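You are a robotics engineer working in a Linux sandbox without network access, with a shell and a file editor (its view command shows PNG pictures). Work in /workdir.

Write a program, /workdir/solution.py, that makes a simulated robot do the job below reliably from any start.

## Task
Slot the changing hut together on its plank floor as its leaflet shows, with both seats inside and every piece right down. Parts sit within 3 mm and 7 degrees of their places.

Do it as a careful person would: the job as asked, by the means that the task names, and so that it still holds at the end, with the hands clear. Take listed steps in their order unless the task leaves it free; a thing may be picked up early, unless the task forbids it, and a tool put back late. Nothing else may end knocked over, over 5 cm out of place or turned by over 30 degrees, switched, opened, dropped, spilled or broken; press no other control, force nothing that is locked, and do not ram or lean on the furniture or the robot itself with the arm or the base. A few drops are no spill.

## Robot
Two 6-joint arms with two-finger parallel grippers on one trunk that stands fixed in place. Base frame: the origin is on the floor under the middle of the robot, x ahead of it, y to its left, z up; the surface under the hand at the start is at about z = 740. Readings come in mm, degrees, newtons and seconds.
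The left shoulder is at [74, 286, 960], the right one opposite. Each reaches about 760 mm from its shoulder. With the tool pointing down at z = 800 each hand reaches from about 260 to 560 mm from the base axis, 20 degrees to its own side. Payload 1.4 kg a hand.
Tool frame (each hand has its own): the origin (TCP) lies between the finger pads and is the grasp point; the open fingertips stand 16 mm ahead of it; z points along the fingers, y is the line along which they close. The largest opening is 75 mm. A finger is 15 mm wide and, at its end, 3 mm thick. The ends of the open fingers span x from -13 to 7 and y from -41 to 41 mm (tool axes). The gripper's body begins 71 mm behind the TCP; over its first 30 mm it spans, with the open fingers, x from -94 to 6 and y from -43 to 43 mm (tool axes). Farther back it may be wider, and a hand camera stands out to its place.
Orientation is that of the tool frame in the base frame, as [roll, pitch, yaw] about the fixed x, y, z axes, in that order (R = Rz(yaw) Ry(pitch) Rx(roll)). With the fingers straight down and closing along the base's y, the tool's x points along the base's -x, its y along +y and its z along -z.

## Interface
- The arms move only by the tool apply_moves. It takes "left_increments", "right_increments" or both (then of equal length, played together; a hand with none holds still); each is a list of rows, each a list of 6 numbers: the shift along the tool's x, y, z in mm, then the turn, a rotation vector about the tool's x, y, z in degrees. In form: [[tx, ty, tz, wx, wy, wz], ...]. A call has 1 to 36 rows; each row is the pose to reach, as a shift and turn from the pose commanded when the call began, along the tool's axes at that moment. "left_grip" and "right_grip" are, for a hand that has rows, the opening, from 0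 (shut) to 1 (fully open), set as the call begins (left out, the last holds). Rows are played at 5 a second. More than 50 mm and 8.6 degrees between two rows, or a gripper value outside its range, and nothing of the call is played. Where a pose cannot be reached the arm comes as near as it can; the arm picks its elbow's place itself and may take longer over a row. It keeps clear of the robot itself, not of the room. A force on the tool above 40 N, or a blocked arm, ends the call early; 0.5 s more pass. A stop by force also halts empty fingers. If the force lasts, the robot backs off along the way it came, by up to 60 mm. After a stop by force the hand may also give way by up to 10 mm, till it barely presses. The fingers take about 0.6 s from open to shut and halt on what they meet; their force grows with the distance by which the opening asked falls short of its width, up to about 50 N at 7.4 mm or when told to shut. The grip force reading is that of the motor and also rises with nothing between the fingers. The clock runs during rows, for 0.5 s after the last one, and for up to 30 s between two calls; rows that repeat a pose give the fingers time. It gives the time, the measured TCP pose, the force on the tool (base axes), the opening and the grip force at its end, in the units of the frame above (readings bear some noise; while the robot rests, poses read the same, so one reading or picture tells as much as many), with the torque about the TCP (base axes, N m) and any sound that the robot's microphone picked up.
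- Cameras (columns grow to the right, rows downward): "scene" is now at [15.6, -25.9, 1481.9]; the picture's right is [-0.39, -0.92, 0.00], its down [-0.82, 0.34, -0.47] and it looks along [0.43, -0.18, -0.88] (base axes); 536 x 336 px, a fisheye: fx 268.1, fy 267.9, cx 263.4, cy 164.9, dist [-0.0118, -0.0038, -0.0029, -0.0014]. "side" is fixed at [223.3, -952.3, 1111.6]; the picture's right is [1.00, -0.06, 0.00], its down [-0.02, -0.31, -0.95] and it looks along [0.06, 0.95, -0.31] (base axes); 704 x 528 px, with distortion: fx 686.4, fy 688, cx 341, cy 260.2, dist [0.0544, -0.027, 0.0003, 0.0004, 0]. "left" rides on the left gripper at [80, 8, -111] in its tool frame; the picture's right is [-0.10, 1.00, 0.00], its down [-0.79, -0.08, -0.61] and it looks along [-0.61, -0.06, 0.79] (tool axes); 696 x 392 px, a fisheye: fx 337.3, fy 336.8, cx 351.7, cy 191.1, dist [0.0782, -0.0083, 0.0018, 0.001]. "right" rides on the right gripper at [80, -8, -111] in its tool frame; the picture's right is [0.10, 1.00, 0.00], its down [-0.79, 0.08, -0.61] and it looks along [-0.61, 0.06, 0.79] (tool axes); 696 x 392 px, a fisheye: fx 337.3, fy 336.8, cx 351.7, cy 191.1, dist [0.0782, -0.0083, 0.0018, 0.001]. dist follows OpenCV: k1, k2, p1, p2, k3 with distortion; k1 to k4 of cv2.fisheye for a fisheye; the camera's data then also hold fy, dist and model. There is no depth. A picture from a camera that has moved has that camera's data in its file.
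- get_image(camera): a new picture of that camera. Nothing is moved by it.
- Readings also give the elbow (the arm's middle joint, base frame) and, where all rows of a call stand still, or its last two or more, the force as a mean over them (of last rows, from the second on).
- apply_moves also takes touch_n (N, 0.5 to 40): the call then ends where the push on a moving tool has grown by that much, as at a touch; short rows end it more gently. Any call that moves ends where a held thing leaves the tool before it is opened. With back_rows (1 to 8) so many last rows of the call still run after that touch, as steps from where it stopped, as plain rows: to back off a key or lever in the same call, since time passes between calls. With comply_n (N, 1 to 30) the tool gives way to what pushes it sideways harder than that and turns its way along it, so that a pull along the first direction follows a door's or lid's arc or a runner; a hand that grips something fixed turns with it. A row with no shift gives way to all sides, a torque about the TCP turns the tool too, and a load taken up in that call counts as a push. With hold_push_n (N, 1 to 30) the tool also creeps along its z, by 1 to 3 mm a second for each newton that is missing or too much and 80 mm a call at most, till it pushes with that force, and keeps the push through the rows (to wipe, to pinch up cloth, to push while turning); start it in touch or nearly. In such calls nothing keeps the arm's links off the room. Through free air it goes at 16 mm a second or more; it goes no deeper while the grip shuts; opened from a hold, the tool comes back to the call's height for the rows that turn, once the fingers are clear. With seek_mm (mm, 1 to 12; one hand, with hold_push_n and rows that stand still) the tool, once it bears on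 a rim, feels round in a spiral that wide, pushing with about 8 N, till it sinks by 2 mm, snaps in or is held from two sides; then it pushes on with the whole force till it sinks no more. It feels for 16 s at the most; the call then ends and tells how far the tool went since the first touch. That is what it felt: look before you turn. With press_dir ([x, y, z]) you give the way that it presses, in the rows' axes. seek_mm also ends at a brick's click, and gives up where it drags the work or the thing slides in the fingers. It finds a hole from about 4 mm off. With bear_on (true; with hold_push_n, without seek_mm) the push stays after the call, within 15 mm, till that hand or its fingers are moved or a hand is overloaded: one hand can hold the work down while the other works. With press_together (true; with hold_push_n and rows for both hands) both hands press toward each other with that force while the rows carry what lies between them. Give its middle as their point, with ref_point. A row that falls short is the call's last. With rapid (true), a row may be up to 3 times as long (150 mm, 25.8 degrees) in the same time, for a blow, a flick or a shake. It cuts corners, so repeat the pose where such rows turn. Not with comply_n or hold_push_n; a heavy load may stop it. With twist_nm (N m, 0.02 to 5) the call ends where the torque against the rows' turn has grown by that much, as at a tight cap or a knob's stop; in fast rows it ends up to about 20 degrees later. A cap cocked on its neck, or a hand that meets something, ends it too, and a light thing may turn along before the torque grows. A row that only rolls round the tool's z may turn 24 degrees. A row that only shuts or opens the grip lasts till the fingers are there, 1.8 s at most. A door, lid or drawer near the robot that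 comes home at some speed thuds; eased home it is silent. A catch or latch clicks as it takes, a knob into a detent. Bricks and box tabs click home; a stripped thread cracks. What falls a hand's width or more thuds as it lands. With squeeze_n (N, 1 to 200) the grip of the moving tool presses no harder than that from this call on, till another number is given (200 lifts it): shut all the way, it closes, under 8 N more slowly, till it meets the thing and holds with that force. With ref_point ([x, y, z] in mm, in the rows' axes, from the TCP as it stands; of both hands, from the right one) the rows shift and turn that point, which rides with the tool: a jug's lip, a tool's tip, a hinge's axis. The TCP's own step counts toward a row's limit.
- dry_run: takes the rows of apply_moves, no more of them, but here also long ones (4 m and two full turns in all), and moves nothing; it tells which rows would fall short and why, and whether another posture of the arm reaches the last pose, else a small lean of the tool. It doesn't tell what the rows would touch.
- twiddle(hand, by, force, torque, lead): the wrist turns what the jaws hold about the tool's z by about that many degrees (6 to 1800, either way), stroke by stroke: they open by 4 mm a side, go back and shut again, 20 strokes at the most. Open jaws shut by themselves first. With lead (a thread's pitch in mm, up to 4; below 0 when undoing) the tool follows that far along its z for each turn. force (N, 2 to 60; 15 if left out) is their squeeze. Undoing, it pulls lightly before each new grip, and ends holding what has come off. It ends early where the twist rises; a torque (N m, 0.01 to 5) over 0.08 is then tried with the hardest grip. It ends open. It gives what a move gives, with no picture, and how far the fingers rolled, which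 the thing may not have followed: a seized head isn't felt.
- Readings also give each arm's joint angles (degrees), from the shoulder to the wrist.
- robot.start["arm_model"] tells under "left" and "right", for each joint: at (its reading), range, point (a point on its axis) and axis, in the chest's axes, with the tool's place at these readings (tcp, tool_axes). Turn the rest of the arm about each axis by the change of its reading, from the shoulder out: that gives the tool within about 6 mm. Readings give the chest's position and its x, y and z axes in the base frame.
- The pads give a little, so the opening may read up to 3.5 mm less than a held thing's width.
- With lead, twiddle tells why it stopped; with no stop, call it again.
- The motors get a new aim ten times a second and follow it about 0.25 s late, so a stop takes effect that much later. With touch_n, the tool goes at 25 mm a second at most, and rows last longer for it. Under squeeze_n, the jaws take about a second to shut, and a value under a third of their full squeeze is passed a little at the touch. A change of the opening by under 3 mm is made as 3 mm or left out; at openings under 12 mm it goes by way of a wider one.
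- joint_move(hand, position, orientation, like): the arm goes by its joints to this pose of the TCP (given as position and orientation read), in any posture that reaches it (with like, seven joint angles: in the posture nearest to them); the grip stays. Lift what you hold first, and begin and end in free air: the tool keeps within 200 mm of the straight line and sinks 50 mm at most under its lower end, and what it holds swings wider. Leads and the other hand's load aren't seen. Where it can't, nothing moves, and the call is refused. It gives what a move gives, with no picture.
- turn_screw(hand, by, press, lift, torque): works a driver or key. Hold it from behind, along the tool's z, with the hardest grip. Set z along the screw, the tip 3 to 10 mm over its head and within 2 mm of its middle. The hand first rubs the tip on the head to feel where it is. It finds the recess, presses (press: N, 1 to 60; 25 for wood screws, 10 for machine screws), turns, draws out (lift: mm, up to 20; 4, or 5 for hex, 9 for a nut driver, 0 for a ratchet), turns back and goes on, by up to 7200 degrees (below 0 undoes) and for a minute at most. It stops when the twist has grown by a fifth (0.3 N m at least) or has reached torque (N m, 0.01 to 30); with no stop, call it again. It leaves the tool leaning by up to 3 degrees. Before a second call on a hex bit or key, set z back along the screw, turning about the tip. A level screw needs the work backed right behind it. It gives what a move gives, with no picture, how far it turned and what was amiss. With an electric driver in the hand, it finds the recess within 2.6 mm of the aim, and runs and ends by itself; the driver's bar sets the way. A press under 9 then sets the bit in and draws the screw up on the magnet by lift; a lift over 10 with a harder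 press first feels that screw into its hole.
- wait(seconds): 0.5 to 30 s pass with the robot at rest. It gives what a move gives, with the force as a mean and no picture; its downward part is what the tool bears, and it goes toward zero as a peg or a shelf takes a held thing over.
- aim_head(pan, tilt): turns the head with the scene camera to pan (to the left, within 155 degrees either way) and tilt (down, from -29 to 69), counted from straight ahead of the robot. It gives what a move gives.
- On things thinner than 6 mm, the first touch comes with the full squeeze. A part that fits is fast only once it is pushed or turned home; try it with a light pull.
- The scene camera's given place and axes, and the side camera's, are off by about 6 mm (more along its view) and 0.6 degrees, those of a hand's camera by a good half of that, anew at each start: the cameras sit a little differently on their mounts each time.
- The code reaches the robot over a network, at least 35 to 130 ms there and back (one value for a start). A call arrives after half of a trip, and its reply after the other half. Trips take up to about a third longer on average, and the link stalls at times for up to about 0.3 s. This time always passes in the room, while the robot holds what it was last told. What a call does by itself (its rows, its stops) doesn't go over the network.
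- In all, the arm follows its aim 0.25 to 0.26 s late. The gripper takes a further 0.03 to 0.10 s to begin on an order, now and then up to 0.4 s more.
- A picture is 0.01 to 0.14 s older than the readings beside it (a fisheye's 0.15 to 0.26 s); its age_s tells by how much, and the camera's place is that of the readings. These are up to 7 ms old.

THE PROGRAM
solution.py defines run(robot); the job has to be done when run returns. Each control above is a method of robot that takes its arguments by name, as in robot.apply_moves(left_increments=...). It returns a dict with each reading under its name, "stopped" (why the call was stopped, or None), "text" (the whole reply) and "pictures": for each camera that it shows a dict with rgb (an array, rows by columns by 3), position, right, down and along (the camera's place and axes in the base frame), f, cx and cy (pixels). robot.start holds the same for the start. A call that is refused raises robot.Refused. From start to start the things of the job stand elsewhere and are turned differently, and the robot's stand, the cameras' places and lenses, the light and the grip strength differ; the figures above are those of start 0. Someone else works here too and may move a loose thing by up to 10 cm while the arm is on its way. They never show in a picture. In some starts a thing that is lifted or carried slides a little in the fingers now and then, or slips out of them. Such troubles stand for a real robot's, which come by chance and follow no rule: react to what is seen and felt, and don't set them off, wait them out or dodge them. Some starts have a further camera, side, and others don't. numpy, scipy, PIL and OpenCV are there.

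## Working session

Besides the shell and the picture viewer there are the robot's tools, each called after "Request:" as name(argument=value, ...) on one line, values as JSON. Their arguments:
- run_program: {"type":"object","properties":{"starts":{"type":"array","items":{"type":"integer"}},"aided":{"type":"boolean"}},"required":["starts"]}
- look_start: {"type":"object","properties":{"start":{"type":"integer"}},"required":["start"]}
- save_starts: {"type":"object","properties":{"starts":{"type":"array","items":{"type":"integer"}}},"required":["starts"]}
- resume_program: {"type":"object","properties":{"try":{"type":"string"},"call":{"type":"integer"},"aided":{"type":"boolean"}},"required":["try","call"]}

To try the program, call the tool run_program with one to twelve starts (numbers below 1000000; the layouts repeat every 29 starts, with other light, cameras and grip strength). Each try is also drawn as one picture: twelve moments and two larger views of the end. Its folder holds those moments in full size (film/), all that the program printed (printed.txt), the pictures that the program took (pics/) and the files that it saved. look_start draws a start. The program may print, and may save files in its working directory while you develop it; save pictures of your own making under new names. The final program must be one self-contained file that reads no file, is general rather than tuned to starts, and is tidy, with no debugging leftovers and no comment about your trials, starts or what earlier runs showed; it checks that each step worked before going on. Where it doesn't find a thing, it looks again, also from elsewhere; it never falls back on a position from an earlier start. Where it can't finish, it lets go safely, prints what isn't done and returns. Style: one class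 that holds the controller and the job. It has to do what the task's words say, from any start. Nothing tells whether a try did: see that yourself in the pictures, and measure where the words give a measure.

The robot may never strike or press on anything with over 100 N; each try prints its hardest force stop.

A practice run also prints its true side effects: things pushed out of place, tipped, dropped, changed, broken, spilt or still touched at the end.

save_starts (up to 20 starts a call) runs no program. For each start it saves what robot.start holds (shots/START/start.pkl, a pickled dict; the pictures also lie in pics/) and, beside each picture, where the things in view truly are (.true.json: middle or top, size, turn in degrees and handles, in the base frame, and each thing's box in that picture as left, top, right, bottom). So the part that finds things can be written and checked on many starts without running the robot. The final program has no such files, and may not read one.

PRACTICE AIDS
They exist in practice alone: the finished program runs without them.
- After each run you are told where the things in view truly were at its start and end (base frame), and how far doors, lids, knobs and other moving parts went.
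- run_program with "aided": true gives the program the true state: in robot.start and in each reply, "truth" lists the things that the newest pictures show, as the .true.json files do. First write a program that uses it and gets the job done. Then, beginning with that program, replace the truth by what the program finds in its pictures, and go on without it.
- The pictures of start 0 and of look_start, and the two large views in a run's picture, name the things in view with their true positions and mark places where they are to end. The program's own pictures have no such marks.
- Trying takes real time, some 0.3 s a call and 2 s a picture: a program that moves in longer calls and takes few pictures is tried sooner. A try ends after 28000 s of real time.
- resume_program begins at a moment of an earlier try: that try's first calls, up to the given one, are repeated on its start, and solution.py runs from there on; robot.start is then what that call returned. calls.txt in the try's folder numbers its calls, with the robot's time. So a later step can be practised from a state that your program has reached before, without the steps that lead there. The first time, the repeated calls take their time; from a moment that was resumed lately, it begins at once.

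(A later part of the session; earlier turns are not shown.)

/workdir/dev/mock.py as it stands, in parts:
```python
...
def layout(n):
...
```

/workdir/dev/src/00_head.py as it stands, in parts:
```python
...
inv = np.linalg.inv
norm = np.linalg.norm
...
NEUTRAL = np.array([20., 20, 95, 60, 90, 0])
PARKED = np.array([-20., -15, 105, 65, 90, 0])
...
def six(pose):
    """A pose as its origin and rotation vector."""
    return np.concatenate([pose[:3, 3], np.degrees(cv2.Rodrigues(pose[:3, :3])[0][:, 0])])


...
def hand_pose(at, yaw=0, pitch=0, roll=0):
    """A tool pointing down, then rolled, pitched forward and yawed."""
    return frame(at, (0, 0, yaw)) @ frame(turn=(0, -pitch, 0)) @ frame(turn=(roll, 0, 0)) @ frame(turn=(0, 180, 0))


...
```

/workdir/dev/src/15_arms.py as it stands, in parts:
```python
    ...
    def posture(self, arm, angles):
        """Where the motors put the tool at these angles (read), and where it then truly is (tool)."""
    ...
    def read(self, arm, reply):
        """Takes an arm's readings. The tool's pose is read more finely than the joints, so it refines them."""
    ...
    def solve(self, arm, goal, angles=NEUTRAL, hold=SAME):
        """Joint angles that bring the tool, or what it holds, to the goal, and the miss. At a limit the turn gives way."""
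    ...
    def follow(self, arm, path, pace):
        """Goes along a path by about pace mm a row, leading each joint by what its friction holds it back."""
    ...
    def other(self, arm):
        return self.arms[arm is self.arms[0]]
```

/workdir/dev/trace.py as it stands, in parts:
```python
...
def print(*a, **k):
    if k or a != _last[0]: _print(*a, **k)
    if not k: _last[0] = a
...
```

```bash
cd /workdir; cat dev/build.sh dev/trace.py dev/mock.py dev/sum.py dev/vis.py dev/sub.py; ls runs | tail -20
```

```text
#!/bin/sh
# build.sh [dev]: concatenates the sources
cd /workdir
cat dev/src/*.py > dev/final.py
if [ "$1" = dev ]; then cat dev/final.py dev/trace.py $2 > solution.py; elif [ "$1" = final ]; then cp dev/final.py solution.py; fi

# ---- development tracing
import time as _time, pickle as _pickle, copy as _copy, traceback as _tb
np.set_printoptions(precision=1, suppress=True, linewidth=200, floatmode="fixed")
_T = Record(f=None, log=[], t=0, t0=_time.time(), truth=None, pics=[], depth=0)
def _say(*a):
    print(f"[{_T.t:5.0f}|{_time.time()-_T.t0:4.0f}]", *a, file=_T.f, flush=True)
class _Robot:
    def __init__(s, r): s.r = r; s.start = r.start; s.Refused = r.Refused; s.n = 0
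    def __getattr__(s, name):
        def call(**k):
            r = getattr(s.r, name)(**k); s.n += 1
            _T.t = r.get("time", _T.t)
            if r.get("truth"): _T.truth = r["truth"]
            if name == "get_image":
                p = r["pictures"][k["camera"]]
                _T.pics.append(({a: b for a, b in p.items() if a != "rgb"}, cv2.imencode(".png", p["rgb"])[1] if not hasattr(s.r, "mock") else cv2.imencode(".jpg", p["rgb"])[1]))
            else:
                _T.last = r
                _T.log.append(dict(kind="call", n=s.n, name=name, args=k, r={a: b for a, b in r.items() if a not in ("pictures", "truth", "text")}))
                if r.get("stopped") or "out of reach" in r["text"] or "sound" in r["text"]:
                    _say("  !!", s.n, r.get("stopped"), [x for x in r["text"].split("\n") if "reach" in x or "sound" in x])
            return r
        return call
_AK = ("angles", "aim", "gap", "errors", "doubt", "rest_error", "seen", "mount", "hold", "tool")
def _state(b):
    return dict(base=b.base, parts=[(p.pose, p.loose) for p in b.parts],
                arms=[dict({k: getattr(a, k) for k in _AK}, part=[i for i, p in enumerate(b.parts) if p is a.part]) for a in b.arms])
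def _wrap(name, after=None, before=None):
    f = getattr(HutBuilder, name)
    def g(self, *a, **k):
        x = before(self, *a, **k) if before else None
        r = f(self, *a, **k)
        if after: after(self, r, x, *a, **k)
        return r
    setattr(HutBuilder, name, g)
def _ang(T):
    yaw, p, r = Rotation.from_matrix(T[:3, :3] @ np.diag([-1, 1, -1])).as_euler("ZYX", degrees=True)
    return f"{T[:3,3]} y{yaw:.0f} p{-p:.0f} r{r:.0f}"
def _b_look(b, arms, part=None, spread=None, improve=True):
    _T.log.append(dict(kind="look", n=b.robot.n, pic=len(_T.pics), state=_state(b), arms=[a.name for a in arms], spread=spread, improve=improve,
                       part=[i for i, p in enumerate(b.parts) if p is part]))
    _T.scores = []
    return [a.tool for a in arms], part and part.pose, [a.hold for a in arms], len(_T.log) - 1
def _a_look(b, views, x, arms, part=None, spread=None, improve=True):
    s = f"  look#{x[3]} c{b.robot.n} " + " ".join(f"{a.name[0]}{'' if v.found else '?'} {sc} {six(inv(t) @ a.tool)}" for a, v, t, sc in zip(arms, views, x[0], _T.scores))
    if part:
        s += f" | {part.score:.2f}/{part.count}"
        held = [(a, h) for a, h in zip(arms, x[2]) if a.part is part]
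        s += f" inhand {six(held[0][0].hold @ inv(held[0][1]))}" if held else f" moved {six(inv(x[1]) @ part.pose)}"
        if getattr(_T, "move", None): s += f" togoal {six(inv(_T.move.goal) @ part.pose)}"
    _say(s)
_wrap("look", _a_look, _b_look)
_wrap("find_hand", lambda b, r, x, *a: _T.scores.append(f"{b.board.score:.2f}/{b.board.count}"))
def _a_plan(b, m, x, part):
    _T.move = m
    _say(f"PLAN c{b.robot.n} {part.name} {m.arm.name} final={m.final} cost {m.cost:.1f} w{m.grip.width} from {_ang(part.pose @ m.grip.pose)} to {_ang(m.goal @ m.grip.pose)} ({_time.time()-x:.1f}s)")
_wrap("plan", _a_plan, lambda *a: _time.time())
_wrap("way_to_watch", lambda b, r, x, m: _say("  vantage", r and _ang(b.posture(b.other(m.arm), r[-1]).tool), f"({_time.time()-x:.1f}s)"), lambda *a: _time.time())
_wrap("route", lambda b, r, x, arm, q, *o: o or _say(f"  route {arm.name} ->", _ang(b.posture(arm, q).tool), r and f"top {max(b.posture(arm, a).tool[2,3] for a in r):.0f}", f"({_time.time()-x:.1f}s)"), lambda *a: _time.time())
def _a_move(tag):
    def f(b, r, x, arm, *a):
        s = f"    {tag} c{b.robot.n} e{arm.angles[2]:.0f} off {difference(b.posture(arm, arm.aim).tool, arm.tool)[:3]} F {np.array(_T.last[arm.name + '_wrist_force'])}"
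        if arm.part: s += f" togoal {six(inv(_T.move.goal) @ arm.part.pose)}"
        _say(s)
    return f
_wrap("shake", _a_move("shake"))
_wrap("glide", _a_move("glide"))
_wrap("fingers", lambda b, r, x, arm, gap, **k: gap == 0 and _say(f"  shut c{b.robot.n} gap {arm.gap}"))
_wrap("find_floor", lambda b, r, x: _say("floor", six(inv(b.base))))
_wrap("find_camera", lambda b, r, x, arm: _say("mount", arm.name, r, arm.mount[:3, 3]))
_wrap("spot", lambda b, r, x, part, arm, view: _say("  spot", part.name, r, r and six(part.pose)))
_wrap("recover", None, lambda b, part, *a: _say("TROUBLE", _tb.format_exc().strip().split("\n")[-1]))
def _dev_build(b):
    install = b.install
    def go(part):
        t = _T.t
        try: install(part); _say("DONE", part.name, round(_T.t - t))
        except Trouble as e:
            _say("FAILED", part.name); print("FAILED", part.name)
            if any(a.part for a in b.arms): raise
    b.install = go
    b.build()
_print, _last = print, [None]
def print(*a, **k):
    if k or a != _last[0]: _print(*a, **k)
    if not k: _last[0] = a
def run(robot):
    _T.f = open("trace.txt", "w")
    b = HutBuilder(_Robot(robot))
    try:
        (globals().get("dev_run") or _dev_build)(b)
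    finally:
        import resource; _say("END rss", resource.getrusage(resource.RUSAGE_SELF).ru_maxrss // 1024)
        _pickle.dump(dict(log=_T.log, pics=_T.pics, start={k: v for k, v in robot.start.items()}, end=_state(b)), open("log.pkl", "wb"))
# mock.py N [Fx Fy]: runs the program against a simple stand-in for the simulator
import sys,os,json,glob,pickle
os.environ['OMP_NUM_THREADS']='1';os.environ['OPENBLAS_NUM_THREADS']='1'
n=int(sys.argv[1])
W={};exec(open('/workdir/dev/final.py').read(),W)
exec(open('/workdir/dev/final.py').read()+open('/workdir/dev/trace.py').read())
cv2.setNumThreads(1)
def layout(n):
    T={}
    for f in glob.glob(f'/workdir/shots/{n}/pics/*.true.json'):
        for t in list(json.load(open(f)).values())[0] if 'things' not in json.load(open(f)) else json.load(open(f))['things']: T[(t['name'],tuple(t['centre']))]=t
    d=list(T.values()); F=None
    for t in d:
        if t['name']=='plank floor': F=np.array(t['centre'][:2])
    for t in d:
        if F is None and t['name']=='hut work board': F=np.array(t['centre'][:2])+(20,0)
        if F is None and t['name']=='doorway wall': F=np.array(t['centre'][:2])+(-68,245)
    loose=[]
    for t in d:
        if t['name'] in('cabin seat','cabin roof'):
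            c=np.array(t['centre'])-(*F,762); h=14 if 'seat' in t['name'] else 30.5
            loose.append((t['name'][6:],flat(*c,t['yaw'])@frame(turn=(t['tilt'],0,0))@frame((0,0,-h))))
    return F,loose
class Mock:
    mock=True
    class Refused(Exception): pass
    def __init__(s,n):
        s.start=pickle.load(open(f'/workdir/shots/{n}/start.pkl','rb')); s.rng=np.random.default_rng(n)
        F,loose=layout(n)
        if len(sys.argv)>3: F=np.array([float(x) for x in sys.argv[2:4]])
        s.w=w=W['HutBuilder'](s); s.k=k=W['HutBuilder'](s); s.t=0
        w.base=w.beam.pose=flat(-F[0],-F[1],-762); k.base=np.eye(4)
        for a in k.arms: a.low=a.low-(3,3,14,2,3,3); a.high=a.high+(3,3,3,2,3,3); a.cmd=k.posture(a,a.angles).read
        for a in w.arms:
            a.errors[:6]=s.rng.normal(0,1.2,6); a.errors[6:12]=(0,.1,.1,.3,.3,0); a.mount=a.mount@frame(s.rng.normal(0,2.5,3),s.rng.normal(0,.2,3)); w.update(a)
        for p in w.parts:
            if p.pose is None:
                i=[i for i,l in enumerate(loose) if l[0]==p.name]
                p.pose=loose.pop(i[0])[1] if i else flat(-38,-245,-16,90) if p.name=='roof' else flat(-150,-120,-16,30)
                if p.name=='seat': p.pose=raised(p.pose,w.ground(*p.pose[:2,3])-apply(p.pose,p.skin)[:,2].min())
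        s.homes=[(p.name.split()[-1],q) for p in w.parts for q in [p.goal]+([p.pose] if not p.loose else [])]
        s.head=(0,69); s.worst={}
    def reply(s,stopped=None,text=''):
        r=dict(stopped=stopped,text=text,time=s.t,pictures={})
        for a,b in zip(s.k.arms,s.w.arms):
            T=s.k.posture(a,b.angles).read; q=np.zeros(7); q[JOINTS]=b.angles
            r.update({a.name+'_position':T[:3,3].round(1),a.name+'_orientation':Rotation.from_matrix(T[:3,:3]).as_euler('xyz',degrees=True).round(1),a.name+'_joint angles':q.round(1),a.name+'_finger_gap':b.gap,a.name+'_wrist_force':[0,0,0]})
        return r
    def aim_head(s,pan,tilt): s.head=(pan,tilt); return s.reply()
    def wait(s,seconds): return s.reply()
    def joint_move(s,**k): raise s.Refused("no")
    def apply_moves(s,**kw):
        w=s.w; text=''
        for a,b in zip(s.k.arms,w.arms):
            rows=kw.get(a.name+'_increments')
            if rows is None: continue
            assert 1<=len(rows)<=36
            g=kw.get(a.name+'_grip')
            if g is not None:
                assert 0<=g<=1
                b.gap=75*g
                if b.part and g>0:
                    p=b.part; b.part=None
                    near=[q for nm,q in s.homes if nm==p.name.split()[-1] and norm((q[:3,3]-p.pose[:3,3])*(1,1,.4))<4]
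                    if near: p.pose=min((near[0]@flat(0,0,0,t) for t in(0,180)),key=lambda q:norm(difference(q,p.pose)))
                    else:
                        yaw=np.degrees(np.arctan2(p.pose[1,0],p.pose[0,0])); lie=max(p.lies or [SAME],key=lambda l:l[2,:3]@p.pose[2,:3])
                        print('  mock: free release',p.name,six(p.pose)); p.pose=flat(*p.pose[:2,3],w.ground(*p.pose[:2,3]),yaw)@lie
                if g==0:
                    for p in w.parts:
                        P=apply(inv(b.tool)@p.pose,p.skin); m=(P[:,2]<16)&(P[:,2]>-30)&(P[:,0]<6)&(P[:,0]>P[:,2]-22)&(np.abs(P[:,1])<b.was/2+1)
                        if m.sum()>2:
                            h=inv(b.tool)@p.pose; j=np.abs(h[1,:3]).argmax(); y=h[:3,j]*np.sign(h[1,j])
                            h=frame(turn=np.degrees(np.cross(y,(0,1,0))))@h; P=apply(h,p.skin); y0=(P[:,1].max()+P[:,1].min())/2 if p.name!='roof' else h[1,3]
                            b.hold=frame((0,-y0,0))@h; b.part=p; b.gap=(np.ptp(P[:,1]) if p.name!='roof' else 14)-.7
                b.was=b.gap
            c0=a.cmd; prev=np.eye(4)
            o=w.other(b); solids=[x for i,x in enumerate(w.obstacles(b.part)) if i not in(5,6)]+w.bulk(o,o.angles,o.gap)
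            for i,r in enumerate(rows):
                D=frame(r[:3],r[3:]); d=difference(prev,D); prev=D
                if norm(d[:3])>50 or norm(d[3:])>8.6: raise s.Refused(str(d))
                a.cmd=c0@D; a.angles,miss=s.k.solve(a,a.cmd,a.angles)
                if norm(miss)>2: text='hand out of reach'; print('  mock: out of reach',a.angles,miss)
                if i%2==0 and len(rows)>3 and not (b.part and norm(b.part.pose[:2,3]-_T.move.goal[:2,3])<25):
                    po=w.posture(b,a.angles); pts=apply(po.tool,np.vstack([x+(0,sd*b.gap/2,0) for sd,x in w.finger_skin.items()]+[w.palm_skin]))
                    if b.part and rows and norm(d[:3])>12: pts=np.vstack([pts,apply(po.tool@b.hold,b.part.skin)])
                    ds=w.distance(pts,solids)
                    if ds.min()<-1.4: _say('  mock: HIT',a.name,round(ds.min(),1),pts[ds.argmin()],b.part and b.part.name)
            b.angles=a.angles+s.rng.normal(0,.04,6); w.update(b)
            if b.part:
                p=b.part; near=[q for nm,q in s.homes if nm==p.name.split()[-1] and norm((q[:3,3]-p.pose[:3,3])*(1,1,.2))<3]
                dz=near[0][2,3]-p.pose[2,3] if near else w.ground(*p.pose[:2,3])-apply(p.pose,p.skin)[:,2].min() if p.lies else 0
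                if dz>0: b.angles=w.solve(b,raised(b.tool,dz),b.angles)[0]; w.update(b)
            s.t+=.2*len(rows)+.6
        return s.reply(None,text)
    def get_image(s,camera):
        w=s.w; P=dict(s.start['pictures'][camera])
        if camera=='scene':
            given=frame((15,0,1471),(0,0,s.head[0]))@frame(turn=(0,s.head[1],0))@np.array([[0,0,1,0],[-1,0,0,0],[0,-1,0,0],[0,0,0,1.]])
            pose=w.base@given@frame((3,-4,5),(.4,-.4,.3))
        else:
            b=w.arms[camera=='right']; pose=b.tool@b.mount; given=inv(w.base)@pose
        P.update(position=given[:3,3],right=given[:3,0],down=given[:3,1],along=given[:3,2])
        things=[w.board,w.beam]+w.parts+[x for a in w.arms for x in w.hand(a.tool,a.gap)]
        im=w.render(w.lens_of(camera,P),pose,[(x.shape,x.pose) for x in things])[0]
        P['rgb']=np.clip(cv2.GaussianBlur(im.astype('f4'),(0,0),.8)*.85+s.rng.normal(0,2,im.shape),0,255).astype('u1'); s.t+=.1
        return dict(pictures={camera:P},text='')
if __name__=='__main__':
    d='/tmp/mock/'+'_'.join(sys.argv[1:]); os.makedirs(d,exist_ok=True); os.chdir(d)
    m=Mock(n); run(m)
    print(sys.argv[1:],'sim',round(m.t),'real',round(_time.time()-_T.t0),'pics',len(_T.pics),[p.name for p in m.w.parts if min(norm(q.goal[:3,3]-p.pose[:3,3]) for q in m.w.parts if q.name==p.name)>1])
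# sum.py NNN: one line per piece for each run of a batch
import sys,glob,re
for d in sorted(glob.glob(f'/workdir/runs/{sys.argv[1]}_start*')):
    if len(sys.argv)>2 and d.split('start')[1] not in sys.argv[2:]: continue
    out=[];cur='';last=None
    for l in open(d+'/trace.txt'):
        t=l[l.index(']')+1:].strip()
        if t.startswith('PLAN'): w=t.split(); cur+=' '+('r' if ' right ' in t else 'l')+('' if 'final=True' in t else '*'); name=w[2]
        elif t.startswith('shake') and 'togoal' in t: cur+='s'
        elif t.startswith('TROUBLE'):
            m=t.split(': ',1)[1][-22:]
            cur+='!' if m==last else f'[{m}]'; last=m
        elif t.startswith(('DONE','FAILED')):
            cur=re.sub(r'( [lr]\*?s*!)\1+',r'\1..',cur)
            out.append(('' if t[0]=='D' else 'FAIL ')+t.split()[1][:5]+cur); cur='';last=None
    print(d.split('/')[-1],'|'.join(out),'|',cur[:80])
# vis.py RUN look#[l|r][:x0,y0,x1,y1] ... : pictures of looks, re-fitted, beside the drawing
import sys,os,pickle
os.environ['OMP_NUM_THREADS']='1'
exec(open('/workdir/dev/final.py').read())
np.set_printoptions(precision=1, suppress=True, linewidth=200, floatmode="fixed")
def load(run): return pickle.load(open(f'/workdir/runs/{run}/log.pkl','rb'))
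def restore(L,i):
    e=L['log'][i]; pics=iter(L['pics'][e['pic']:])
    def get_image(camera):
        d,png=next(pics); return dict(pictures={camera:dict(d,rgb=cv2.imdecode(png,1))})
    b=HutBuilder(Record(start=L['start'],get_image=get_image)); s=e['state']
    b.base=b.beam.pose=s['base']
    for p,(pose,loose,*_) in zip(b.parts,s['parts']): p.pose,p.loose=pose,loose
    for a,d in zip(b.arms,s['arms']):
        vars(a).update(d); a.part=b.parts[d['part'][0]] if d['part'] else None
    return b,e
def relook(L,i):
    b,e=restore(L,i)
    arms=[b.arms[n=='right'] for n in e['arms']]
    return b,b.look(arms,b.parts[e['part'][0]] if e['part'] else None,e['spread'],e['improve'])
if __name__=='__main__':
    L=load(sys.argv[1]); rows=[]; both='-d' in sys.argv
    for a in [x for x in sys.argv[2:] if x[0]!='-']:
        a,_,crop=a.partition(':'); cam=a[-1]; i=int(a[:-1])
        if both:
            b,views=relook(L,i); v=[v for v in views if v.camera[0]==cam][0]; ims=[v.rgb,v.drawing]
        else:
            e=L['log'][i]; ims=[cv2.imdecode(L['pics'][e['pic']+[n[0] for n in e['arms']].index(cam)][1],1)]
        for im in ims:
            if crop: x0,y0,x1,y1=map(int,crop.split(',')); im=cv2.resize(im[y0:y1,x0:x1],(696,392),interpolation=cv2.INTER_CUBIC)
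            im=im.copy(); cv2.putText(im,a,(4,14),0,.5,(255,255,0)); rows.append(im)
    if len(rows)%2: rows.append(rows[0]*0)
    cv2.imwrite('/tmp/v.png',np.vstack([np.hstack(rows[i:i+2]) for i in range(0,len(rows),2)])[...,::-1])
def sub(f,a,b,n=1):
    s=open('/workdir/dev/src/'+f).read(); assert s.count(a)>=1 and (n==0 or s.count(a)==n),(f,s.count(a),a); open('/workdir/dev/src/'+f,'w').write(s.replace(a,b))
006_start15
007_start15
008_start25
009_start7
010_start25
011_start15
011_start25
012_start25
013_start0
013_start15
013_start25
013_start3
014_start29
014_start31
014_start32
014_start36
014_start41
014_start44
014_start49
014_start54
```

```bash
cd /workdir; python3 dev/sum.py 014; grep -h "!!" runs/014_*/trace.txt | cut -c1-260 | awk '{$1="";$2="";print}' | sort | uniq -c | sort -rn | head -20
```

```text
014_start29 seat rssss|seat rs|gable rs|gable rs|gable ls|FAIL plain rsss[d short (out of reach)] r!!!!!!!!! | 
014_start31 seat rss|seat rsssss|gable rs|gable ls|FAIL gable ls[it does not sit right] r!..|plain rsssss|doorw rsss|purpl rs|pink rsss|fence rs|fence ls|roof rs|flag ls[it does not sit right] r!.. rs! r!.. r | 
014_start32 seat rs|seat rs|gable ls|gable ls|gable ls|plain rsssss |  r[the fingers missed it] r! r
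014_start36 seat rss|FAIL seat[n take it to its place]!!!!!!!!!|gable ls|gable ls|gable ls|plain rsss|doorw rsss|purpl ls|pink rs|fence ls|FAIL fence l[d short (out of reach)]!!!!!!!!! | 
014_start41 seat rsss|seat rsss|gable ls|FAIL gable ls[it does not sit right] r!..|gable ls|plain rsssss|doorw rsss|purpl ls|pink rs|fence rs|fence ls |  rsssss[it does not sit right] rssss! rssss! rssss! rssss! rssss! rssss! r
014_start44 seat ls|FAIL seat l*[t arm has no clear way]!!!!!!!!! | 
014_start49 seat rs|seat rsss|gable rs|gable ls|gable ls|plain rsssssssssss|doorw rsss|purpl rs|pink rs|fence rs|fence ls|roof rss|FAIL flag ls[it does not sit right] r[the fingers missed it] r!.. l! r!.. | 
014_start54 seat rs|seat rssss|FAIL gable ls[it does not sit right] r!.. rs! r!..|gable ls|gable ls|plain rsssss|FAIL doorw r[d short (out of reach)]!!!!!!!!! | 
      1   992] !! 199 None ['left hand out of reach, approached as far as the arm can: row 17 (row 17: the arm would meet the other arm; short by 4.0 mm and 0.0 degrees)']
      1   945] !! 194 None ['left hand out of reach, approached as far as the arm can: row 17 (row 17: the arm would meet the other arm; short by 5.0 mm and 0.0 degrees)']
      1   894] !! 189 None ['left hand out of reach, approached as far as the arm can: row 18 (row 18: the arm would meet the other arm; short by 31.0 mm and 3.0 degrees)']
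      1   844] !! 184 None ['left hand out of reach, approached as far as the arm can: row 17 (row 17: the arm would meet the other arm; short by 5.0 mm and 0.0 degrees)']
      1   797] !! 179 None ['left hand out of reach, approached as far as the arm can: row 18 (row 18: the arm would meet the other arm; short by 28.0 mm and 3.0 degrees)']
      1   750] !! 168 None ['left hand out of reach, approached as far as the arm can: row 3 (row 3: the arm would meet the other arm; short by 4.0 mm and 0.0 degrees)']
      1   !! 376 None ['left hand out of reach, approached as far as the arm can: row 15 (row 15: the arm would meet the other arm; short by 19.0 mm and 2.0 degrees)']
      1   !! 371 None ['left hand out of reach, approached as far as the arm can: row 15 (row 15: the arm would meet the other arm; short by 22.0 mm and 2.0 degrees)']
      1   !! 366 None ['left hand out of reach, approached as far as the arm can: row 15 (row 15: the arm would meet the other arm; short by 18.0 mm and 1.0 degrees)']
      1   !! 361 None ['left hand out of reach, approached as far as the arm can: row 15 (row 15: the arm would meet the other arm; short by 17.0 mm and 1.0 degrees)']
      1   !! 356 None ['left hand out of reach, approached as far as the arm can: row 15 (row 15: the arm would meet the other arm; short by 18.0 mm and 2.0 degrees)']
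      1   !! 351 None ['left hand out of reach, approached as far as the arm can: row 15 (row 15: the arm would meet the other arm; short by 17.0 mm and 2.0 degrees)']
      1   !! 346 None ['left hand out of reach, approached as far as the arm can: row 15 (row 15: the arm would meet the other arm; short by 19.0 mm and 2.0 degrees)']
      1   !! 341 None ['left hand out of reach, approached as far as the arm can: row 15 (row 15: the arm would meet the other arm; short by 21.0 mm and 2.0 degrees)']
      1   !! 336 None ['left hand out of reach, approached as far as the arm can: row 15 (row 15: the arm would meet the other arm; short by 20.0 mm and 2.0 degrees)']
      1   !! 331 None ['left hand out of reach, approached as far as the arm can: row 15 (row 15: the arm would meet the other arm; short by 22.0 mm and 2.0 degrees)']
      1   !! 289 None ["right hand out of reach, approached as far as the arm can: row 17 (row 17: the arm would meet the robot's body; short by 19.0 mm and 1.0 degrees)"]
      1   !! 285 None ["right hand out of reach, approached as far as the arm can: row 17 (row 17: the arm would meet the robot's body; short by 20.0 mm and 2.0 degrees)"]
      1   !! 281 None ["right hand out of reach, approached as far as the arm can: row 17 (row 17: the arm would meet the robot's body; short by 20.0 mm and 2.0 degrees)"]
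      1   !! 276 None ["right hand out of reach, approached as far as the arm can: row 17 (row 17: the arm would meet the robot's body; short by 21.0 mm and 2.0 degrees)"]
```

```bash
cd /workdir; cut -c1-200 runs/014_start31/trace.txt | sed -n 1,75p
```

```text
[    9|  18] floor [409.4 -79.0 765.7  -0.2   0.1   0.0]
[    9|  18]   route left -> [-129.4  146.0  151.2] y-20 p10 r-0 top 274 (0.1s)
[   16|  25] mount left True [  84.6   10.9 -111.3]
[   16|  28]   look#4 c7 l 0.93/928 [ 1.9 -4.2 -5.2  0.4 -1.9 -0.5]
[   16|  28]   route left -> [-111.3  465.0  276.2] y20 p27 r0 top 276 (0.1s)
[   21|  32]   route right -> [-128.5 -145.7  152.1] y20 p10 r-0 top 272 (0.1s)
[   24|  36] mount right True [  81.7  -10.1 -109.2]
[   24|  38]   look#7 c11 r 0.95/1023 [ 3.5 -1.4 -5.0 -0.0  2.7  3.8]
[   27|  40]   route right -> [-119.8 -189.9  142.8] y-0 p-10 r-0 top 156 (0.0s)
[   29|  45]   look#10 c14 r 0.98/1034 [-3.7  3.1 -3.4  0.3 -0.6 -0.1]
[   29|  61]   spot seat True [-143.3 -254.6  -15.8   -0.0   -0.0   66.3]
[   29|  67]   spot seat True [-176.6 -161.2  -14.2    0.0    0.0   50.3]
[   29|  70]   spot roof True [ -38.6 -245.0  -15.9    0.1    0.1   90.0]
[   29|  70] PLAN c14 seat right final=True cost 0.0 w20 from [-143.3 -254.6   15.2] y66 p10 r-0 to [50.0 35.0 20.0] y90 p10 r0 (0.7s)
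[   42|  78]   route right -> [-147.5 -264.2   74.3] y66 p10 r-0 top 146 (0.1s)
[   46|  84]   look#13 c17 r 0.99/484 [-0.3 -1.8 -0.3 -0.2 -0.3 -0.1] | 1.00/72 moved [-0.6 -0.4  0.8 -0.1  0.6 -0.1] togoal [-290.4  193.2   -4.1    0.0    0.6  -23.9]
[   52|  89]     glide c19 e151 off [-2.4  0.8  0.3] F [-0.8  0.6  0.4]
[   56|  91]     shake c20 e150 off [1.6 0.1 0.3] F [ 1.5  0.0 -0.8]
[   57|  95]   shut c21 gap 19.0
[   59| 100]     glide c22 e148 off [-0.0 -0.4 -0.4] F [ 1.9 -0.4 -2.0] togoal [-290.7  193.3   19.5    0.3    0.6  -24.0]
[   59| 100]   route right -> [50.0 35.6 48.4] y90 p10 r-0 top 108 (0.1s)
[   64| 111]   vantage [-164.2  111.4  136.6] y20 p40 r-0 (2.3s)
[   72| 127]   look#22 c27 l 0.89/913 [ 4.5 -0.0 -1.2 -0.4  0.4  0.0] r 0.96/1893 [ 3.0  0.6  1.7 -0.3  0.8 -0.2] | 0.74/85 inhand [-1.4  0.3 -0.0 -0.2 -0.2 -0.0] togoal [-3.6  2.2 22.4  0.9  0.8  0.7
[   76| 132]     glide c28 e70 off [-1.2 -0.4 -1.4] F [-0.1 -1.2 -0.7] togoal [-0.5  1.4 14.6  0.3  0.2  0.1]
[   81| 149]     shake c29 e71 off [0.3 0.0 5.4] F [2.5 2.2 2.0] togoal [ 0.1 -0.3  0.4 -0.0 -0.1 -0.1]
[   81| 155]   look#25 c31 l 0.90/859 [ 0.1 -0.0 -0.1 -0.0 -0.0 -0.0] r 0.95/2103 [ 0.4 -0.2 -0.6  0.0 -0.0  0.1] | 0.62/77 inhand [ 1.5  0.2 -0.0 -0.1 -3.1 -0.1] togoal [-0.2 -0.3  0.8  0.1 -3.2 -0.1
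[   88| 177]     shake c32 e67 off [0.1 0.3 7.4] F [-2.9 -0.7  2.1] togoal [ 0.6 -0.1  1.4  0.1 -0.5 -0.1]
[   88| 183]   look#27 c34 l 0.90/842 [-0.0 -0.0  0.0  0.0 -0.0  0.0] r 0.96/2065 [ 0.6 -0.3 -0.1  0.0 -0.0  0.1] | 0.67/79 inhand [-0.2  0.0  0.2 -0.1  0.1 -0.0] togoal [ 0.2 -0.3  1.3  0.1 -0.4 -0.1
[   95| 191]     glide c36 e63 off [-1.0  0.5 -3.1] F [6.6 5.1 0.0]
[   95| 197]   look#30 c38 l 0.89/882 [ 0.0  0.0  0.2  0.0 -0.0 -0.0] r 0.97/1632 [-1.8  1.7  1.1 -0.1  0.2 -0.1] | 1.00/93 moved [ 0.6  0.2 -0.7  0.8  0.1 -0.1] togoal [ 0.7 -0.1  0.5  1.0 -0.3 -0.3]
[  101| 201] DONE seat 76
[  101| 202] PLAN c39 seat right final=True cost 0.7 w20 from [-176.6 -161.2   16.8] y50 p-0 r0 to [ 50.0 -35.0  20.0] y-90 p-0 r0 (0.8s)
[  103| 204]   route right -> [-176.6 -161.2   76.8] y50 p-0 r0 top 98 (0.2s)
[  107| 210]   look#34 c42 r 1.00/489 [ 2.0  0.6  0.5 -0.1  0.2  0.2] | 0.82/67 moved [-0.2 -0.1  0.2 -0.4  0.7 -0.2] togoal [ 126.4 -226.6   -2.9   -1.1   -0.2  140.1]
[  113| 214]     glide c44 e147 off [-2.3 -0.7 -1.1] F [-0.3 -1.1 -0.1]
[  117| 216]     shake c45 e147 off [-3.4 -1.4 -1.8] F [ 1.4  0.9 -2.6]
[  121| 220]     shake c46 e147 off [-0.1  0.7 -0.6] F [ 1.6 -0.1 -0.8]
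[  122| 224]   shut c47 gap 18.9
[  124| 228]     glide c48 e145 off [-0.9  0.1 -0.8] F [ 1.2 -0.6 -0.6] togoal [ 126.4 -227.6   20.2   -1.2   -0.1  140.3]
[  124| 229]   route right -> [ 50.0 -36.5  48.0] y-90 p0 r0 top 61 (0.2s)
[  131| 243]   vantage [-65.0  96.0 112.9] y-5 p40 r-0 (4.6s)
[  139| 258]   look#44 c53 l 0.98/1199 [ 1.9  1.3 -1.3 -0.3  0.0  0.3] r 0.99/1572 [ 1.0 -0.4 -0.6  0.2  0.3 -0.3] | 0.86/101 inhand [-2.2  0.5  2.4 -0.1 -0.6  0.0] togoal [ 2.1 -0.1 25.3  0.1 -0.4  0
[  143| 263]     glide c54 e92 off [-1.2 -0.3 -1.9] F [-2.2 -1.1  0.0] togoal [ 0.4 -1.3 14.1 -0.2 -0.1 -0.0]
[  148| 276]     shake c55 e93 off [-0.2  0.8  5.0] F [-0.2  0.1  2.4] togoal [-0.8 -0.1 -0.0  0.2  0.0 -0.1]
[  148| 282]   look#47 c57 l 0.98/1139 [-0.1  0.1 -0.0  0.0  0.0 -0.0] r 0.98/1787 [-1.3  0.6 -0.3  0.1  0.0  0.2] | 0.79/75 inhand [ 1.5 -0.0 -0.7 -0.0 -2.3  0.1] togoal [ 0.4  0.4  1.1  0.2 -2.2 -0.
[  156| 301]     shake c58 e93 off [ 0.8 -0.3  7.4] F [ 0.8 -0.3  3.3] togoal [ 0.3  0.8  1.4 -0.0  0.0  0.0]
[  156| 305]   look#49 c60 l 0.98/1122 [ 0.3 -0.0 -0.1  0.0  0.0  0.0] r 0.96/1772 [ 0.2 -0.2 -0.3  0.0  0.0  0.0] | 0.84/75 inhand [-0.0 -0.0  0.1 -0.0 -0.1  0.0] togoal [ 0.2  0.6  1.6 -0.0 -0.1 -0.
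[  163| 322]     shake c61 e94 off [0.2 0.7 7.8] F [ 0.2 -1.2  3.5] togoal [-0.9  0.2  1.8  0.1  0.3  0.1]
[  163| 328]   look#51 c63 l 0.99/1147 [ 0.0 -0.1 -0.1  0.0 -0.0 -0.0] r 0.96/1768 [-0.9  0.4 -0.1 -0.0  0.1  0.1] | 0.84/75 inhand [-0.0  0.0  0.0 -0.0 -0.1  0.1] togoal [ 0.1  0.6  1.8  0.1  0.3 -0.
[  170| 346]     shake c64 e94 off [ 0.7  0.0 10.7] F [ 1.1 -0.1  4.8] togoal [-0.2  0.7  1.7  0.1  0.3  0.0]
[  170| 351]   look#53 c66 l 0.99/1130 [-0.0  0.1 -0.1 -0.0  0.0 -0.0] r 0.97/1771 [-0.1 -0.1 -0.1 -0.0 -0.0  0.1] | 0.79/73 inhand [ 0.0 -0.0 -0.1 -0.0  0.2  0.0] togoal [-0.1  0.7  1.9  0.1  0.4 -0.
[  178| 371]     shake c67 e94 off [ 0.5 -0.3 13.5] F [-4.8 -1.7  5.0] togoal [0.0 0.7 1.6 0.4 0.5 0.0]
[  178| 375]   look#55 c69 l 0.98/1173 [ 0.0 -0.1  0.0  0.0 -0.0  0.0] r 0.97/1781 [ 0.3  0.0 -0.4 -0.1  0.0 -0.0] | 0.82/76 inhand [ 0.1  0.0 -0.0 -0.0 -0.1  0.0] togoal [-0.2  0.7  2.0  0.5  0.4  0.
[  184| 384]     glide c71 e90 off [-0.8  1.0 -2.5] F [ 0.7  0.4 -1.1]
[  184| 389]   look#58 c73 l 0.99/1166 [-0.0  0.1 -0.4 -0.0 -0.0 -0.0] r 0.98/1458 [ 0.6 -0.5  1.2 -0.0 -0.1 -0.2] | 0.88/106 moved [ 0.3 -0.5  2.8 -0.1 -1.5  0.1] togoal [ 0.3  0.4  0.6  0.3 -1.1  0.
[  190| 393] DONE seat 89
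[  190| 393] PLAN c74 gable right final=True cost 2.0 w3 from [ 60.0 170.0  88.0] y0 p40 r0 to [ 30.0 -70.0  90.0] y0 p40 r0 (0.2s)
[  192| 395]   route right -> [ 21.4 170.0 134.0] y-0 p40 r0 top 140 (0.4s)
[  198| 401]   look#62 c77 r 0.94/364 [ 0.7  1.4  0.2 -0.4 -0.5  0.3] | 0.71/112 moved [ 0.0  0.0  0.1  0.1  0.0 -0.1] togoal [ 30.0 240.0  -1.9   0.1   0.0  -0.1]
[  203| 404]     glide c79 e62 off [-0.5  0.4 -1.1] F [0.2 1.2 0.1]
[  204| 408]   shut c80 gap 2.0
[  206| 415]     glide c81 e59 off [-2.0 -1.3 -6.9] F [ 2.4  4.5 -0.2] togoal [ 27.3 237.5  15.2  -0.7   0.5   0.0]
[  206| 415]   route right -> [ 29.4 -70.0 116.0] y0 p40 r-0 top 153 (0.2s)
[  210| 424]   vantage [-74.7  88.5 137.6] y-105 p40 r0 (1.6s)
[  219| 444]   look#70 c86 l 0.97/661 [ 0.6 -0.6 -1.2 -0.3  0.2 -0.0] r 1.00/810 [-0.5  0.3  0.4 -0.2 -0.5  0.3] | 0.90/642 inhand [-0.3  0.2 -0.6 -0.1 -0.1  0.6] togoal [-1.9  0.6 26.3  0.5 -0.0 -1.0
[  222| 448]     glide c87 e123 off [-1.4 -0.6 -0.7] F [-2.6 -1.0 -1.1] togoal [-1.7 -1.0 14.3 -0.3  0.2 -0.2]
[  228| 462]     shake c88 e125 off [-0.3  0.8  4.8] F [-0.1 -0.2  3.1] togoal [-0.0  0.8 -0.2 -0.0 -0.2 -0.1]
[  228| 466]   look#73 c90 l 0.97/603 [-0.0 -0.2  0.1 -0.0 -0.0 -0.0] r 0.96/1202 [-0.5 -0.9 -0.0 -0.1 -0.1 -0.0] | 0.87/578 inhand [-0.1  0.0 -0.0  0.1  0.1 -0.0] togoal [ 0.5 -0.1  0.3 -0.1 -0.2 -0.
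[  234| 478]     glide c92 e128 off [-1.2 -0.3 -2.1] F [ 0.9  0.5 -0.6]
[  234| 482]   look#76 c94 l 0.97/613 [ 0.1  0.1 -0.1 -0.0 -0.0 -0.0] r 0.99/984 [0.2 0.2 0.1 0.1 0.0 0.0] | 0.83/495 moved [-0.4  0.4  0.2 -0.0  0.2  0.2] togoal [ 0.5  0.0  0.5 -0.1 -0.1  0.0]
[  242| 487] DONE gable 52
[  242| 487] PLAN c95 gable left final=True cost 2.0 w3 from [ 60.0 220.0  88.0] y0 p40 r0 to [30.0  0.0 90.0] y0 p40 r0 (0.4s)
[  244| 489]   route right -> [-108.0 -302.3  272.6] y-24 p22 r2 top 273 (0.1s)
[  248| 492]   route left -> [ 21.4 220.0 134.0] y0 p40 r-0 top 278 (0.0s)
[  251| 495]   look#81 c99 l 0.94/580 [-0.8 -0.2 -0.8  0.4  0.0 -0.0] | 0.95/127 moved [ 0.0  0.1  0.1  0.1  0.0 -0.1] togoal [ 30.0 220.1  -1.9   0.1   0.0  -0.1]
```

```bash
cd /workdir; grep -l dry_run dev/*.py dev/src_v*/* | head; grep -h -i "dry\|would" runs/00[1-5]*/printed.txt | head -8; cat dev/e8.py | head -30; cat > /tmp/l.py <<'E'
import sys
sys.argv=['x','0']
exec(open('/workdir/dev/mock.py').read().split("if __name__")[0])
for n in range(29):
    F,l=layout(n)
    print(n,F.round(),[(k,(T[:2,3]+F).round().tolist(),round(T[2,3]),round(np.degrees(np.arctan2(T[1,0],T[0,0]))),round(np.degrees(np.arccos(T[2,2])))) for k,T in l])
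E
python3 /tmp/l.py
```

```text
dev/e6.py
dev/e8.py


def dev_run(b):
    out=[]
    for arm in b.arms:
        b.follow(arm, list(np.linspace(arm.aim, PARKED, 20)), 28)
    arm=b.arms[0]; rng=np.random.default_rng(1)
    def rec(tag,q):
        r=_T.last; out.append((tag,q,arm.angles,np.array(r['left_wrist_force']),np.array(r['left_wrist_torque']),r['time']))
    def raw(rows,**k):
        r=b.robot.apply_moves(left_increments=rows,**k); b.read(arm,r); return r
    for q0 in ([49,50,45,64,109,45.],[49,40,65,54,109,45.],[49,30,85,44,109,45.],[49,10,120,30,109,45.]):
        q0=np.array(q0)
        b.follow(arm,list(np.linspace(arm.aim,q0,30)),28)
        b.settle(arm,q0,False); rec('settled',q0)
        for size in ((0,1e-6,1e-3,.03,.3) if q0[2]<50 else (.3,)):
            for i in range(10):
                raw([[0,0,size*(-1)**i,0,0,0]]*3); rec(f'e{q0[2]:.0f} tiny{size}',q0)
        for i in range(8):
            q=q0+(0,0,0,0,0,.6*(-1)**i); b.play(arm,[q]*3); rec(f'e{q0[2]:.0f} roll',q0)
        if q0[2]<50:
            print(b.robot.dry_run(left_increments=[[0,0,.3,0,0,0],[0,0,1,0,0,0]])['text'][:400])
            for i in range(8):
                T=inv(b.base)@b.posture(arm,q0+(0,0,0,0,0,.6*(-1)**i)).read
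                r=b.robot.joint_move(hand='left',position=T[:3,3].tolist(),orientation=Rotation.from_matrix(T[:3,:3]).as_euler('xyz',degrees=True).tolist())
                b.read(arm,r); rec('joint_move',q0); arm.aim=q0+(0,0,0,0,0,.6*(-1)**i)
    _pickle.dump(out,open('out.pkl','wb'))
0 [ 360.0 -130.0] [('seat', [229.0, -201.0], -16, -138, 0), ('seat', [215.0, -405.0], -16, -90, 0), ('roof', [322.0, -375.0], -16, -90, 0)]
1 [510.0 -80.0] [('seat', [359.0, -307.0], -16, 157, 0), ('seat', [334.0, -439.0], -16, -97, 0), ('roof', [483.0, -439.0], -16, -86, 0)]
2 [410.0 -80.0] [('seat', [234.0, -241.0], -16, 50, 0), ('seat', [267.0, -335.0], -16, 66, 0), ('roof', [372.0, -325.0], -16, -90, 0)]
3 [510.0 -30.0] [('seat', [336.0, -223.0], -16, -64, 0), ('seat', [343.0, -365.0], -16, 106, 0), ('roof', [472.0, -275.0], -16, -90, 0)]
4 [360.0 -80.0] [('seat', [190.0, -244.0], -16, 71, 0), ('seat', [192.0, -341.0], -16, 103, 0), ('roof', [331.0, -340.0], -16, -94, 0)]
5 [ 360.0 -130.0] [('seat', [219.0, -224.0], -16, -148, 0), ('seat', [215.0, -405.0], -16, -90, 0), ('roof', [322.0, -375.0], -16, -90, 0)]
6 [360.0  20.0] [('seat', [212.0, -70.0], -16, 52, 0), ('seat', [203.0, -140.0], -16, -94, 0), ('roof', [247.0, -283.0], -16, -92, 0)]
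7 [360.0 -30.0] [('seat', [222.0, -304.0], -16, 101, 0), ('seat', [168.0, -404.0], -22, -85, 0), ('roof', [322.0, -275.0], -16, -90, 0)]
8 [360.0  70.0] [('seat', [223.0, -181.0], -16, 177, 0), ('seat', [219.0, -300.0], -14, -14, 85), ('roof', [322.0, -175.0], -16, -90, 0)]
9 [410.0 -80.0] [('seat', [199.0, -255.0], -14, 82, 85), ('seat', [235.0, -408.0], -16, -16, 0), ('roof', [372.0, -325.0], -16, -90, 0)]
10 [ 460.0 -130.0] [('seat', [292.0, -330.0], -16, 178, 0), ('seat', [279.0, -520.0], -14, 157, 85), ('roof', [422.0, -375.0], -16, -90, 0)]
11 [360.0  70.0] [('seat', [194.0, -144.0], -16, -51, 0), ('seat', [187.0, -288.0], -16, 129, 0), ('roof', [322.0, -175.0], -16, -90, 0)]
12 [460.0 -30.0] [('seat', [311.0, -274.0], -16, 98, 0), ('seat', [316.0, -347.0], -16, -156, 0), ('roof', [422.0, -275.0], -16, -90, 0)]
13 [510.0 -30.0] [('seat', [369.0, -163.0], -16, 146, 0), ('seat', [365.0, -305.0], -16, -90, 0), ('roof', [472.0, -275.0], -16, -90, 0)]
14 [460.0  70.0] [('seat', [324.0, -97.0], -16, -84, 0), ('seat', [298.0, -286.0], -16, 143, 0), ('roof', [422.0, -175.0], -16, -90, 0)]
15 [360.0  20.0] [('seat', [216.0, -116.0], -16, 113, 0), ('seat', [190.0, -243.0], -16, 16, 0), ('roof', [322.0, -225.0], -16, -90, 0)]
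16 [360.0  20.0] [('seat', [213.0, -41.0], -16, 43, 0), ('seat', [215.0, -232.0], -16, 134, 0), ('roof', [322.0, -225.0], -16, -90, 0)]
17 [360.0 -80.0] [('seat', [209.0, -211.0], -16, 146, 0), ('seat', [224.0, -415.0], -16, 0, 0), ('roof', [322.0, -325.0], -16, -90, 0)]
18 [510.0 -30.0] [('seat', [358.0, -176.0], -16, -100, 0), ('seat', [361.0, -369.0], -16, -127, 0), ('roof', [472.0, -275.0], -16, -90, 0)]
19 [460.0 -30.0] [('seat', [308.0, -171.0], -16, -119, 0), ('seat', [294.0, -274.0], -16, 167, 0), ('roof', [422.0, -275.0], -16, -90, 0)]
20 [460.0 -80.0] [('seat', [311.0, -287.0], -16, 20, 0), ('seat', [316.0, -386.0], -16, -58, 0), ('roof', [422.0, -325.0], -16, -90, 0)]
21 [460.0 -30.0] [('seat', [298.0, -112.0], -16, -47, 0), ('seat', [294.0, -306.0], -16, 46, 0), ('roof', [422.0, -275.0], -16, -90, 0)]
22 [460.0 -80.0] [('seat', [290.0, -184.0], -16, 104, 0), ('seat', [303.0, -300.0], -16, -122, 0), ('roof', [422.0, -325.0], -16, -90, 0)]
23 [360.0  70.0] [('seat', [212.0, -47.0], -16, 28, 0), ('seat', [186.0, -125.0], -16, 134, 0), ('roof', [322.0, -175.0], -16, -90, 0)]
24 [410.0 -80.0] [('seat', [245.0, -198.0], -16, -46, 0), ('seat', [272.0, -374.0], -16, 76, 0), ('roof', [372.0, -325.0], -16, -90, 0)]
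25 [410.0 -30.0] [('seat', [287.0, -145.0], -16, 93, 0), ('seat', [266.0, -336.0], -16, -91, 0), ('roof', [372.0, -275.0], -16, -90, 0)]
26 [410.0 -30.0] [('seat', [241.0, -255.0], -16, 41, 0), ('seat', [315.0, -421.0], -14, 164, 85), ('roof', [372.0, -275.0], -16, -90, 0)]
27 [410.0 -30.0] [('seat', [244.0, -183.0], -16, 12, 0), ('seat', [250.0, -364.0], -16, 25, 0), ('roof', [372.0, -275.0], -16, -90, 0)]
28 [360.0 -80.0] [('seat', [226.0, -289.0], -16, 94, 0), ('seat', [202.0, -409.0], -16, 92, 0), ('roof', [322.0, -325.0], -16, -90, 0)]
```

```bash
cd /workdir; cat > dev/e9.py <<'E'


def dev_run(b):
    out=[]; rng=np.random.default_rng(1); L,R=b.arms
    for arm in b.arms:
        b.follow(arm, list(np.linspace(arm.aim, PARKED, 20)), 28)
    def dry(arm,q0,q1,n0=8):
        path=list(np.linspace(arm.aim,q0,n0+1))[1:]+list(np.linspace(q0,q1,37-n0))[1:]
        c=inv(b.posture(arm,arm.aim).read)
        try: t=b.robot.r.dry_run(**{arm.name+'_increments':[six(c@b.posture(arm,q).read).tolist() for q in path]})['text']
        except b.robot.Refused as e: t='REFUSED '+str(e)
        out.append(dict(arm=arm.name,start=arm.aim,path=path,other=b.other(arm).angles,other_aim=b.other(arm).aim,text=t))
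        if len(out)<4: print(t[:700])
    def ik(arm,at,yaw,pitch,base=False,q=NEUTRAL):
        T=hand_pose(at,yaw,pitch)
        q,m=b.solve(arm,b.base@T if base else T,q)
        return q if norm(m)<3 else None
    # body and beam
    n=0
    while n<110:
        yaw,pitch=rng.uniform(-60,130),rng.uniform(-20,45)
        z=rng.uniform(880,1120); y=rng.uniform(-330,100)
        q0=ik(R,(330,min(y,-100),z),yaw,pitch,True); q1=ik(R,(rng.uniform(40,160),y,z),yaw,pitch,True)
        if q0 is None or q1 is None: continue
        dry(R,q0,q1); n+=1
    n=0
    while n<90:
        yaw,pitch=rng.uniform(-180,180),rng.uniform(-45,15)
        z=rng.uniform(765,800); y=rng.uniform(-420,-100)
        q0=ik(R,(330,y,z),yaw,pitch,True); q1=ik(R,(150,y,z),yaw,pitch,True)
        if q0 is None or q1 is None: continue
        dry(R,q0,q1); n+=1
    for at,yaw,pitch in (((30,0,190),0,20),((30,-30,190),90,10),((0,0,190),-60,20),((-40,60,190),40,40)):
        q=ik(R,at,yaw,pitch)
        if q is None: print('no',at); continue
        b.follow(R,list(np.linspace(R.aim,q,20)),28); n=0
        while n<70:
            yaw,pitch=rng.uniform(-130,30),rng.uniform(5,45); z=rng.uniform(150,350); x=rng.uniform(-170,100)
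            q0=ik(L,(x,260,z),yaw,pitch); q1=ik(L,(x+rng.uniform(-60,60),rng.uniform(-80,20),z),yaw,pitch)
            if q0 is None or q1 is None: continue
            dry(L,q0,q1); n+=1
    _pickle.dump(dict(out=out,base=b.base),open('out.pkl','wb'))
E
dev/build.sh dev dev/e9.py
```

```text
(no output)
```

Request:
run_program(starts=[0])

```text
start 0: the program ran to its end; ended at 65 s after 415 calls; force stops 0; side effects: none; picture: runs/015_start0/film.png
truly, at the start (base frame, mm): cabin seat middle [229.0, -201.0, 760.0], turned -138.0 degrees; cabin seat middle [215.0, -405.0, 760.0], turned -90.0 degrees; striped gable middle [420.0, 40.0, 809.0], turned 0.0 degrees; striped gable middle [420.0, 90.0, 809.0], turned 0.0 degrees; striped gable middle [420.0, 140.0, 809.0], turned 0.0 degrees; plain cabin wall middle [475.0, -375.0, 787.0], turned -90.0 degrees; doorway wall middle [428.0, -375.0, 787.0], turned -90.0 degrees; pink cabin door middle [305.0, 40.0, 783.0], turned 0.0 degrees; purple cabin door middle [305.0, 90.0, 783.0], turned 0.0 degrees; picket fence middle [225.0, 50.0, 772.0], turned -90.0 degrees; picket fence middle [225.0, 140.0, 772.0], turned -90.0 degrees; cabin roof middle [322.0, -375.0, 776.0], turned -90.0 degrees; pennant flag middle [305.0, 175.0, 779.0], turned 90.0 degrees; hut work board middle [340.0, -130.0, 750.0], turned -90.0 degrees; plank floor middle [360.0, -130.0, 754.0], turned -90.0 degrees; changing hut leaflet middle [660.0, -63.0, 873.0], turned -83.0 degrees
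truly, at the end (base frame, mm): cabin seat middle [229.0, -201.0, 760.0], turned -138.0 degrees; cabin seat middle [215.0, -405.0, 760.0], turned -90.0 degrees; striped gable middle [420.0, 40.0, 809.0], turned 0.0 degrees; striped gable middle [420.0, 90.0, 809.0], turned 0.0 degrees; striped gable middle [420.0, 140.0, 809.0], turned 0.0 degrees; plain cabin wall middle [475.0, -375.0, 787.0], turned -90.0 degrees; doorway wall middle [428.0, -375.0, 787.0], turned -90.0 degrees; pink cabin door middle [305.0, 40.0, 783.0], turned 0.0 degrees; purple cabin door middle [305.0, 90.0, 783.0], turned 0.0 degrees; picket fence middle [225.0, 50.0, 772.0], turned -90.0 degrees; picket fence middle [225.0, 140.0, 772.0], turned -90.0 degrees; cabin roof middle [322.0, -375.0, 776.0], turned -90.0 degrees; pennant flag middle [305.0, 175.0, 779.0], turned 90.0 degrees; hut work board middle [340.0, -130.0, 750.0], turned -90.0 degrees; plank floor middle [360.0, -130.0, 754.0], turned -90.0 degrees; changing hut leaflet middle [660.0, -63.0, 873.0], turned -83.0 degrees
right hand would fall short: row 34, 35, 36 (row 34: the arm would meet the robot's body; short by 3.0 mm and 0.0 degrees; no clear posture reaches the last pose from here; it does with the tool turned by [0.0, 13.0, 7.0] degrees about the base axes)
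right hand would fall short: row 32, 33, 34, 35, 36 (row 32: the arm would meet the robot's body; short by 4.0 mm and 0.0 degrees; no clear posture reaches the last pose from here; it does with the tool turned by [-5.0, 14.0, 0.0] degrees about the base axes)
every row is in reach
no (0, 0, 190)
```

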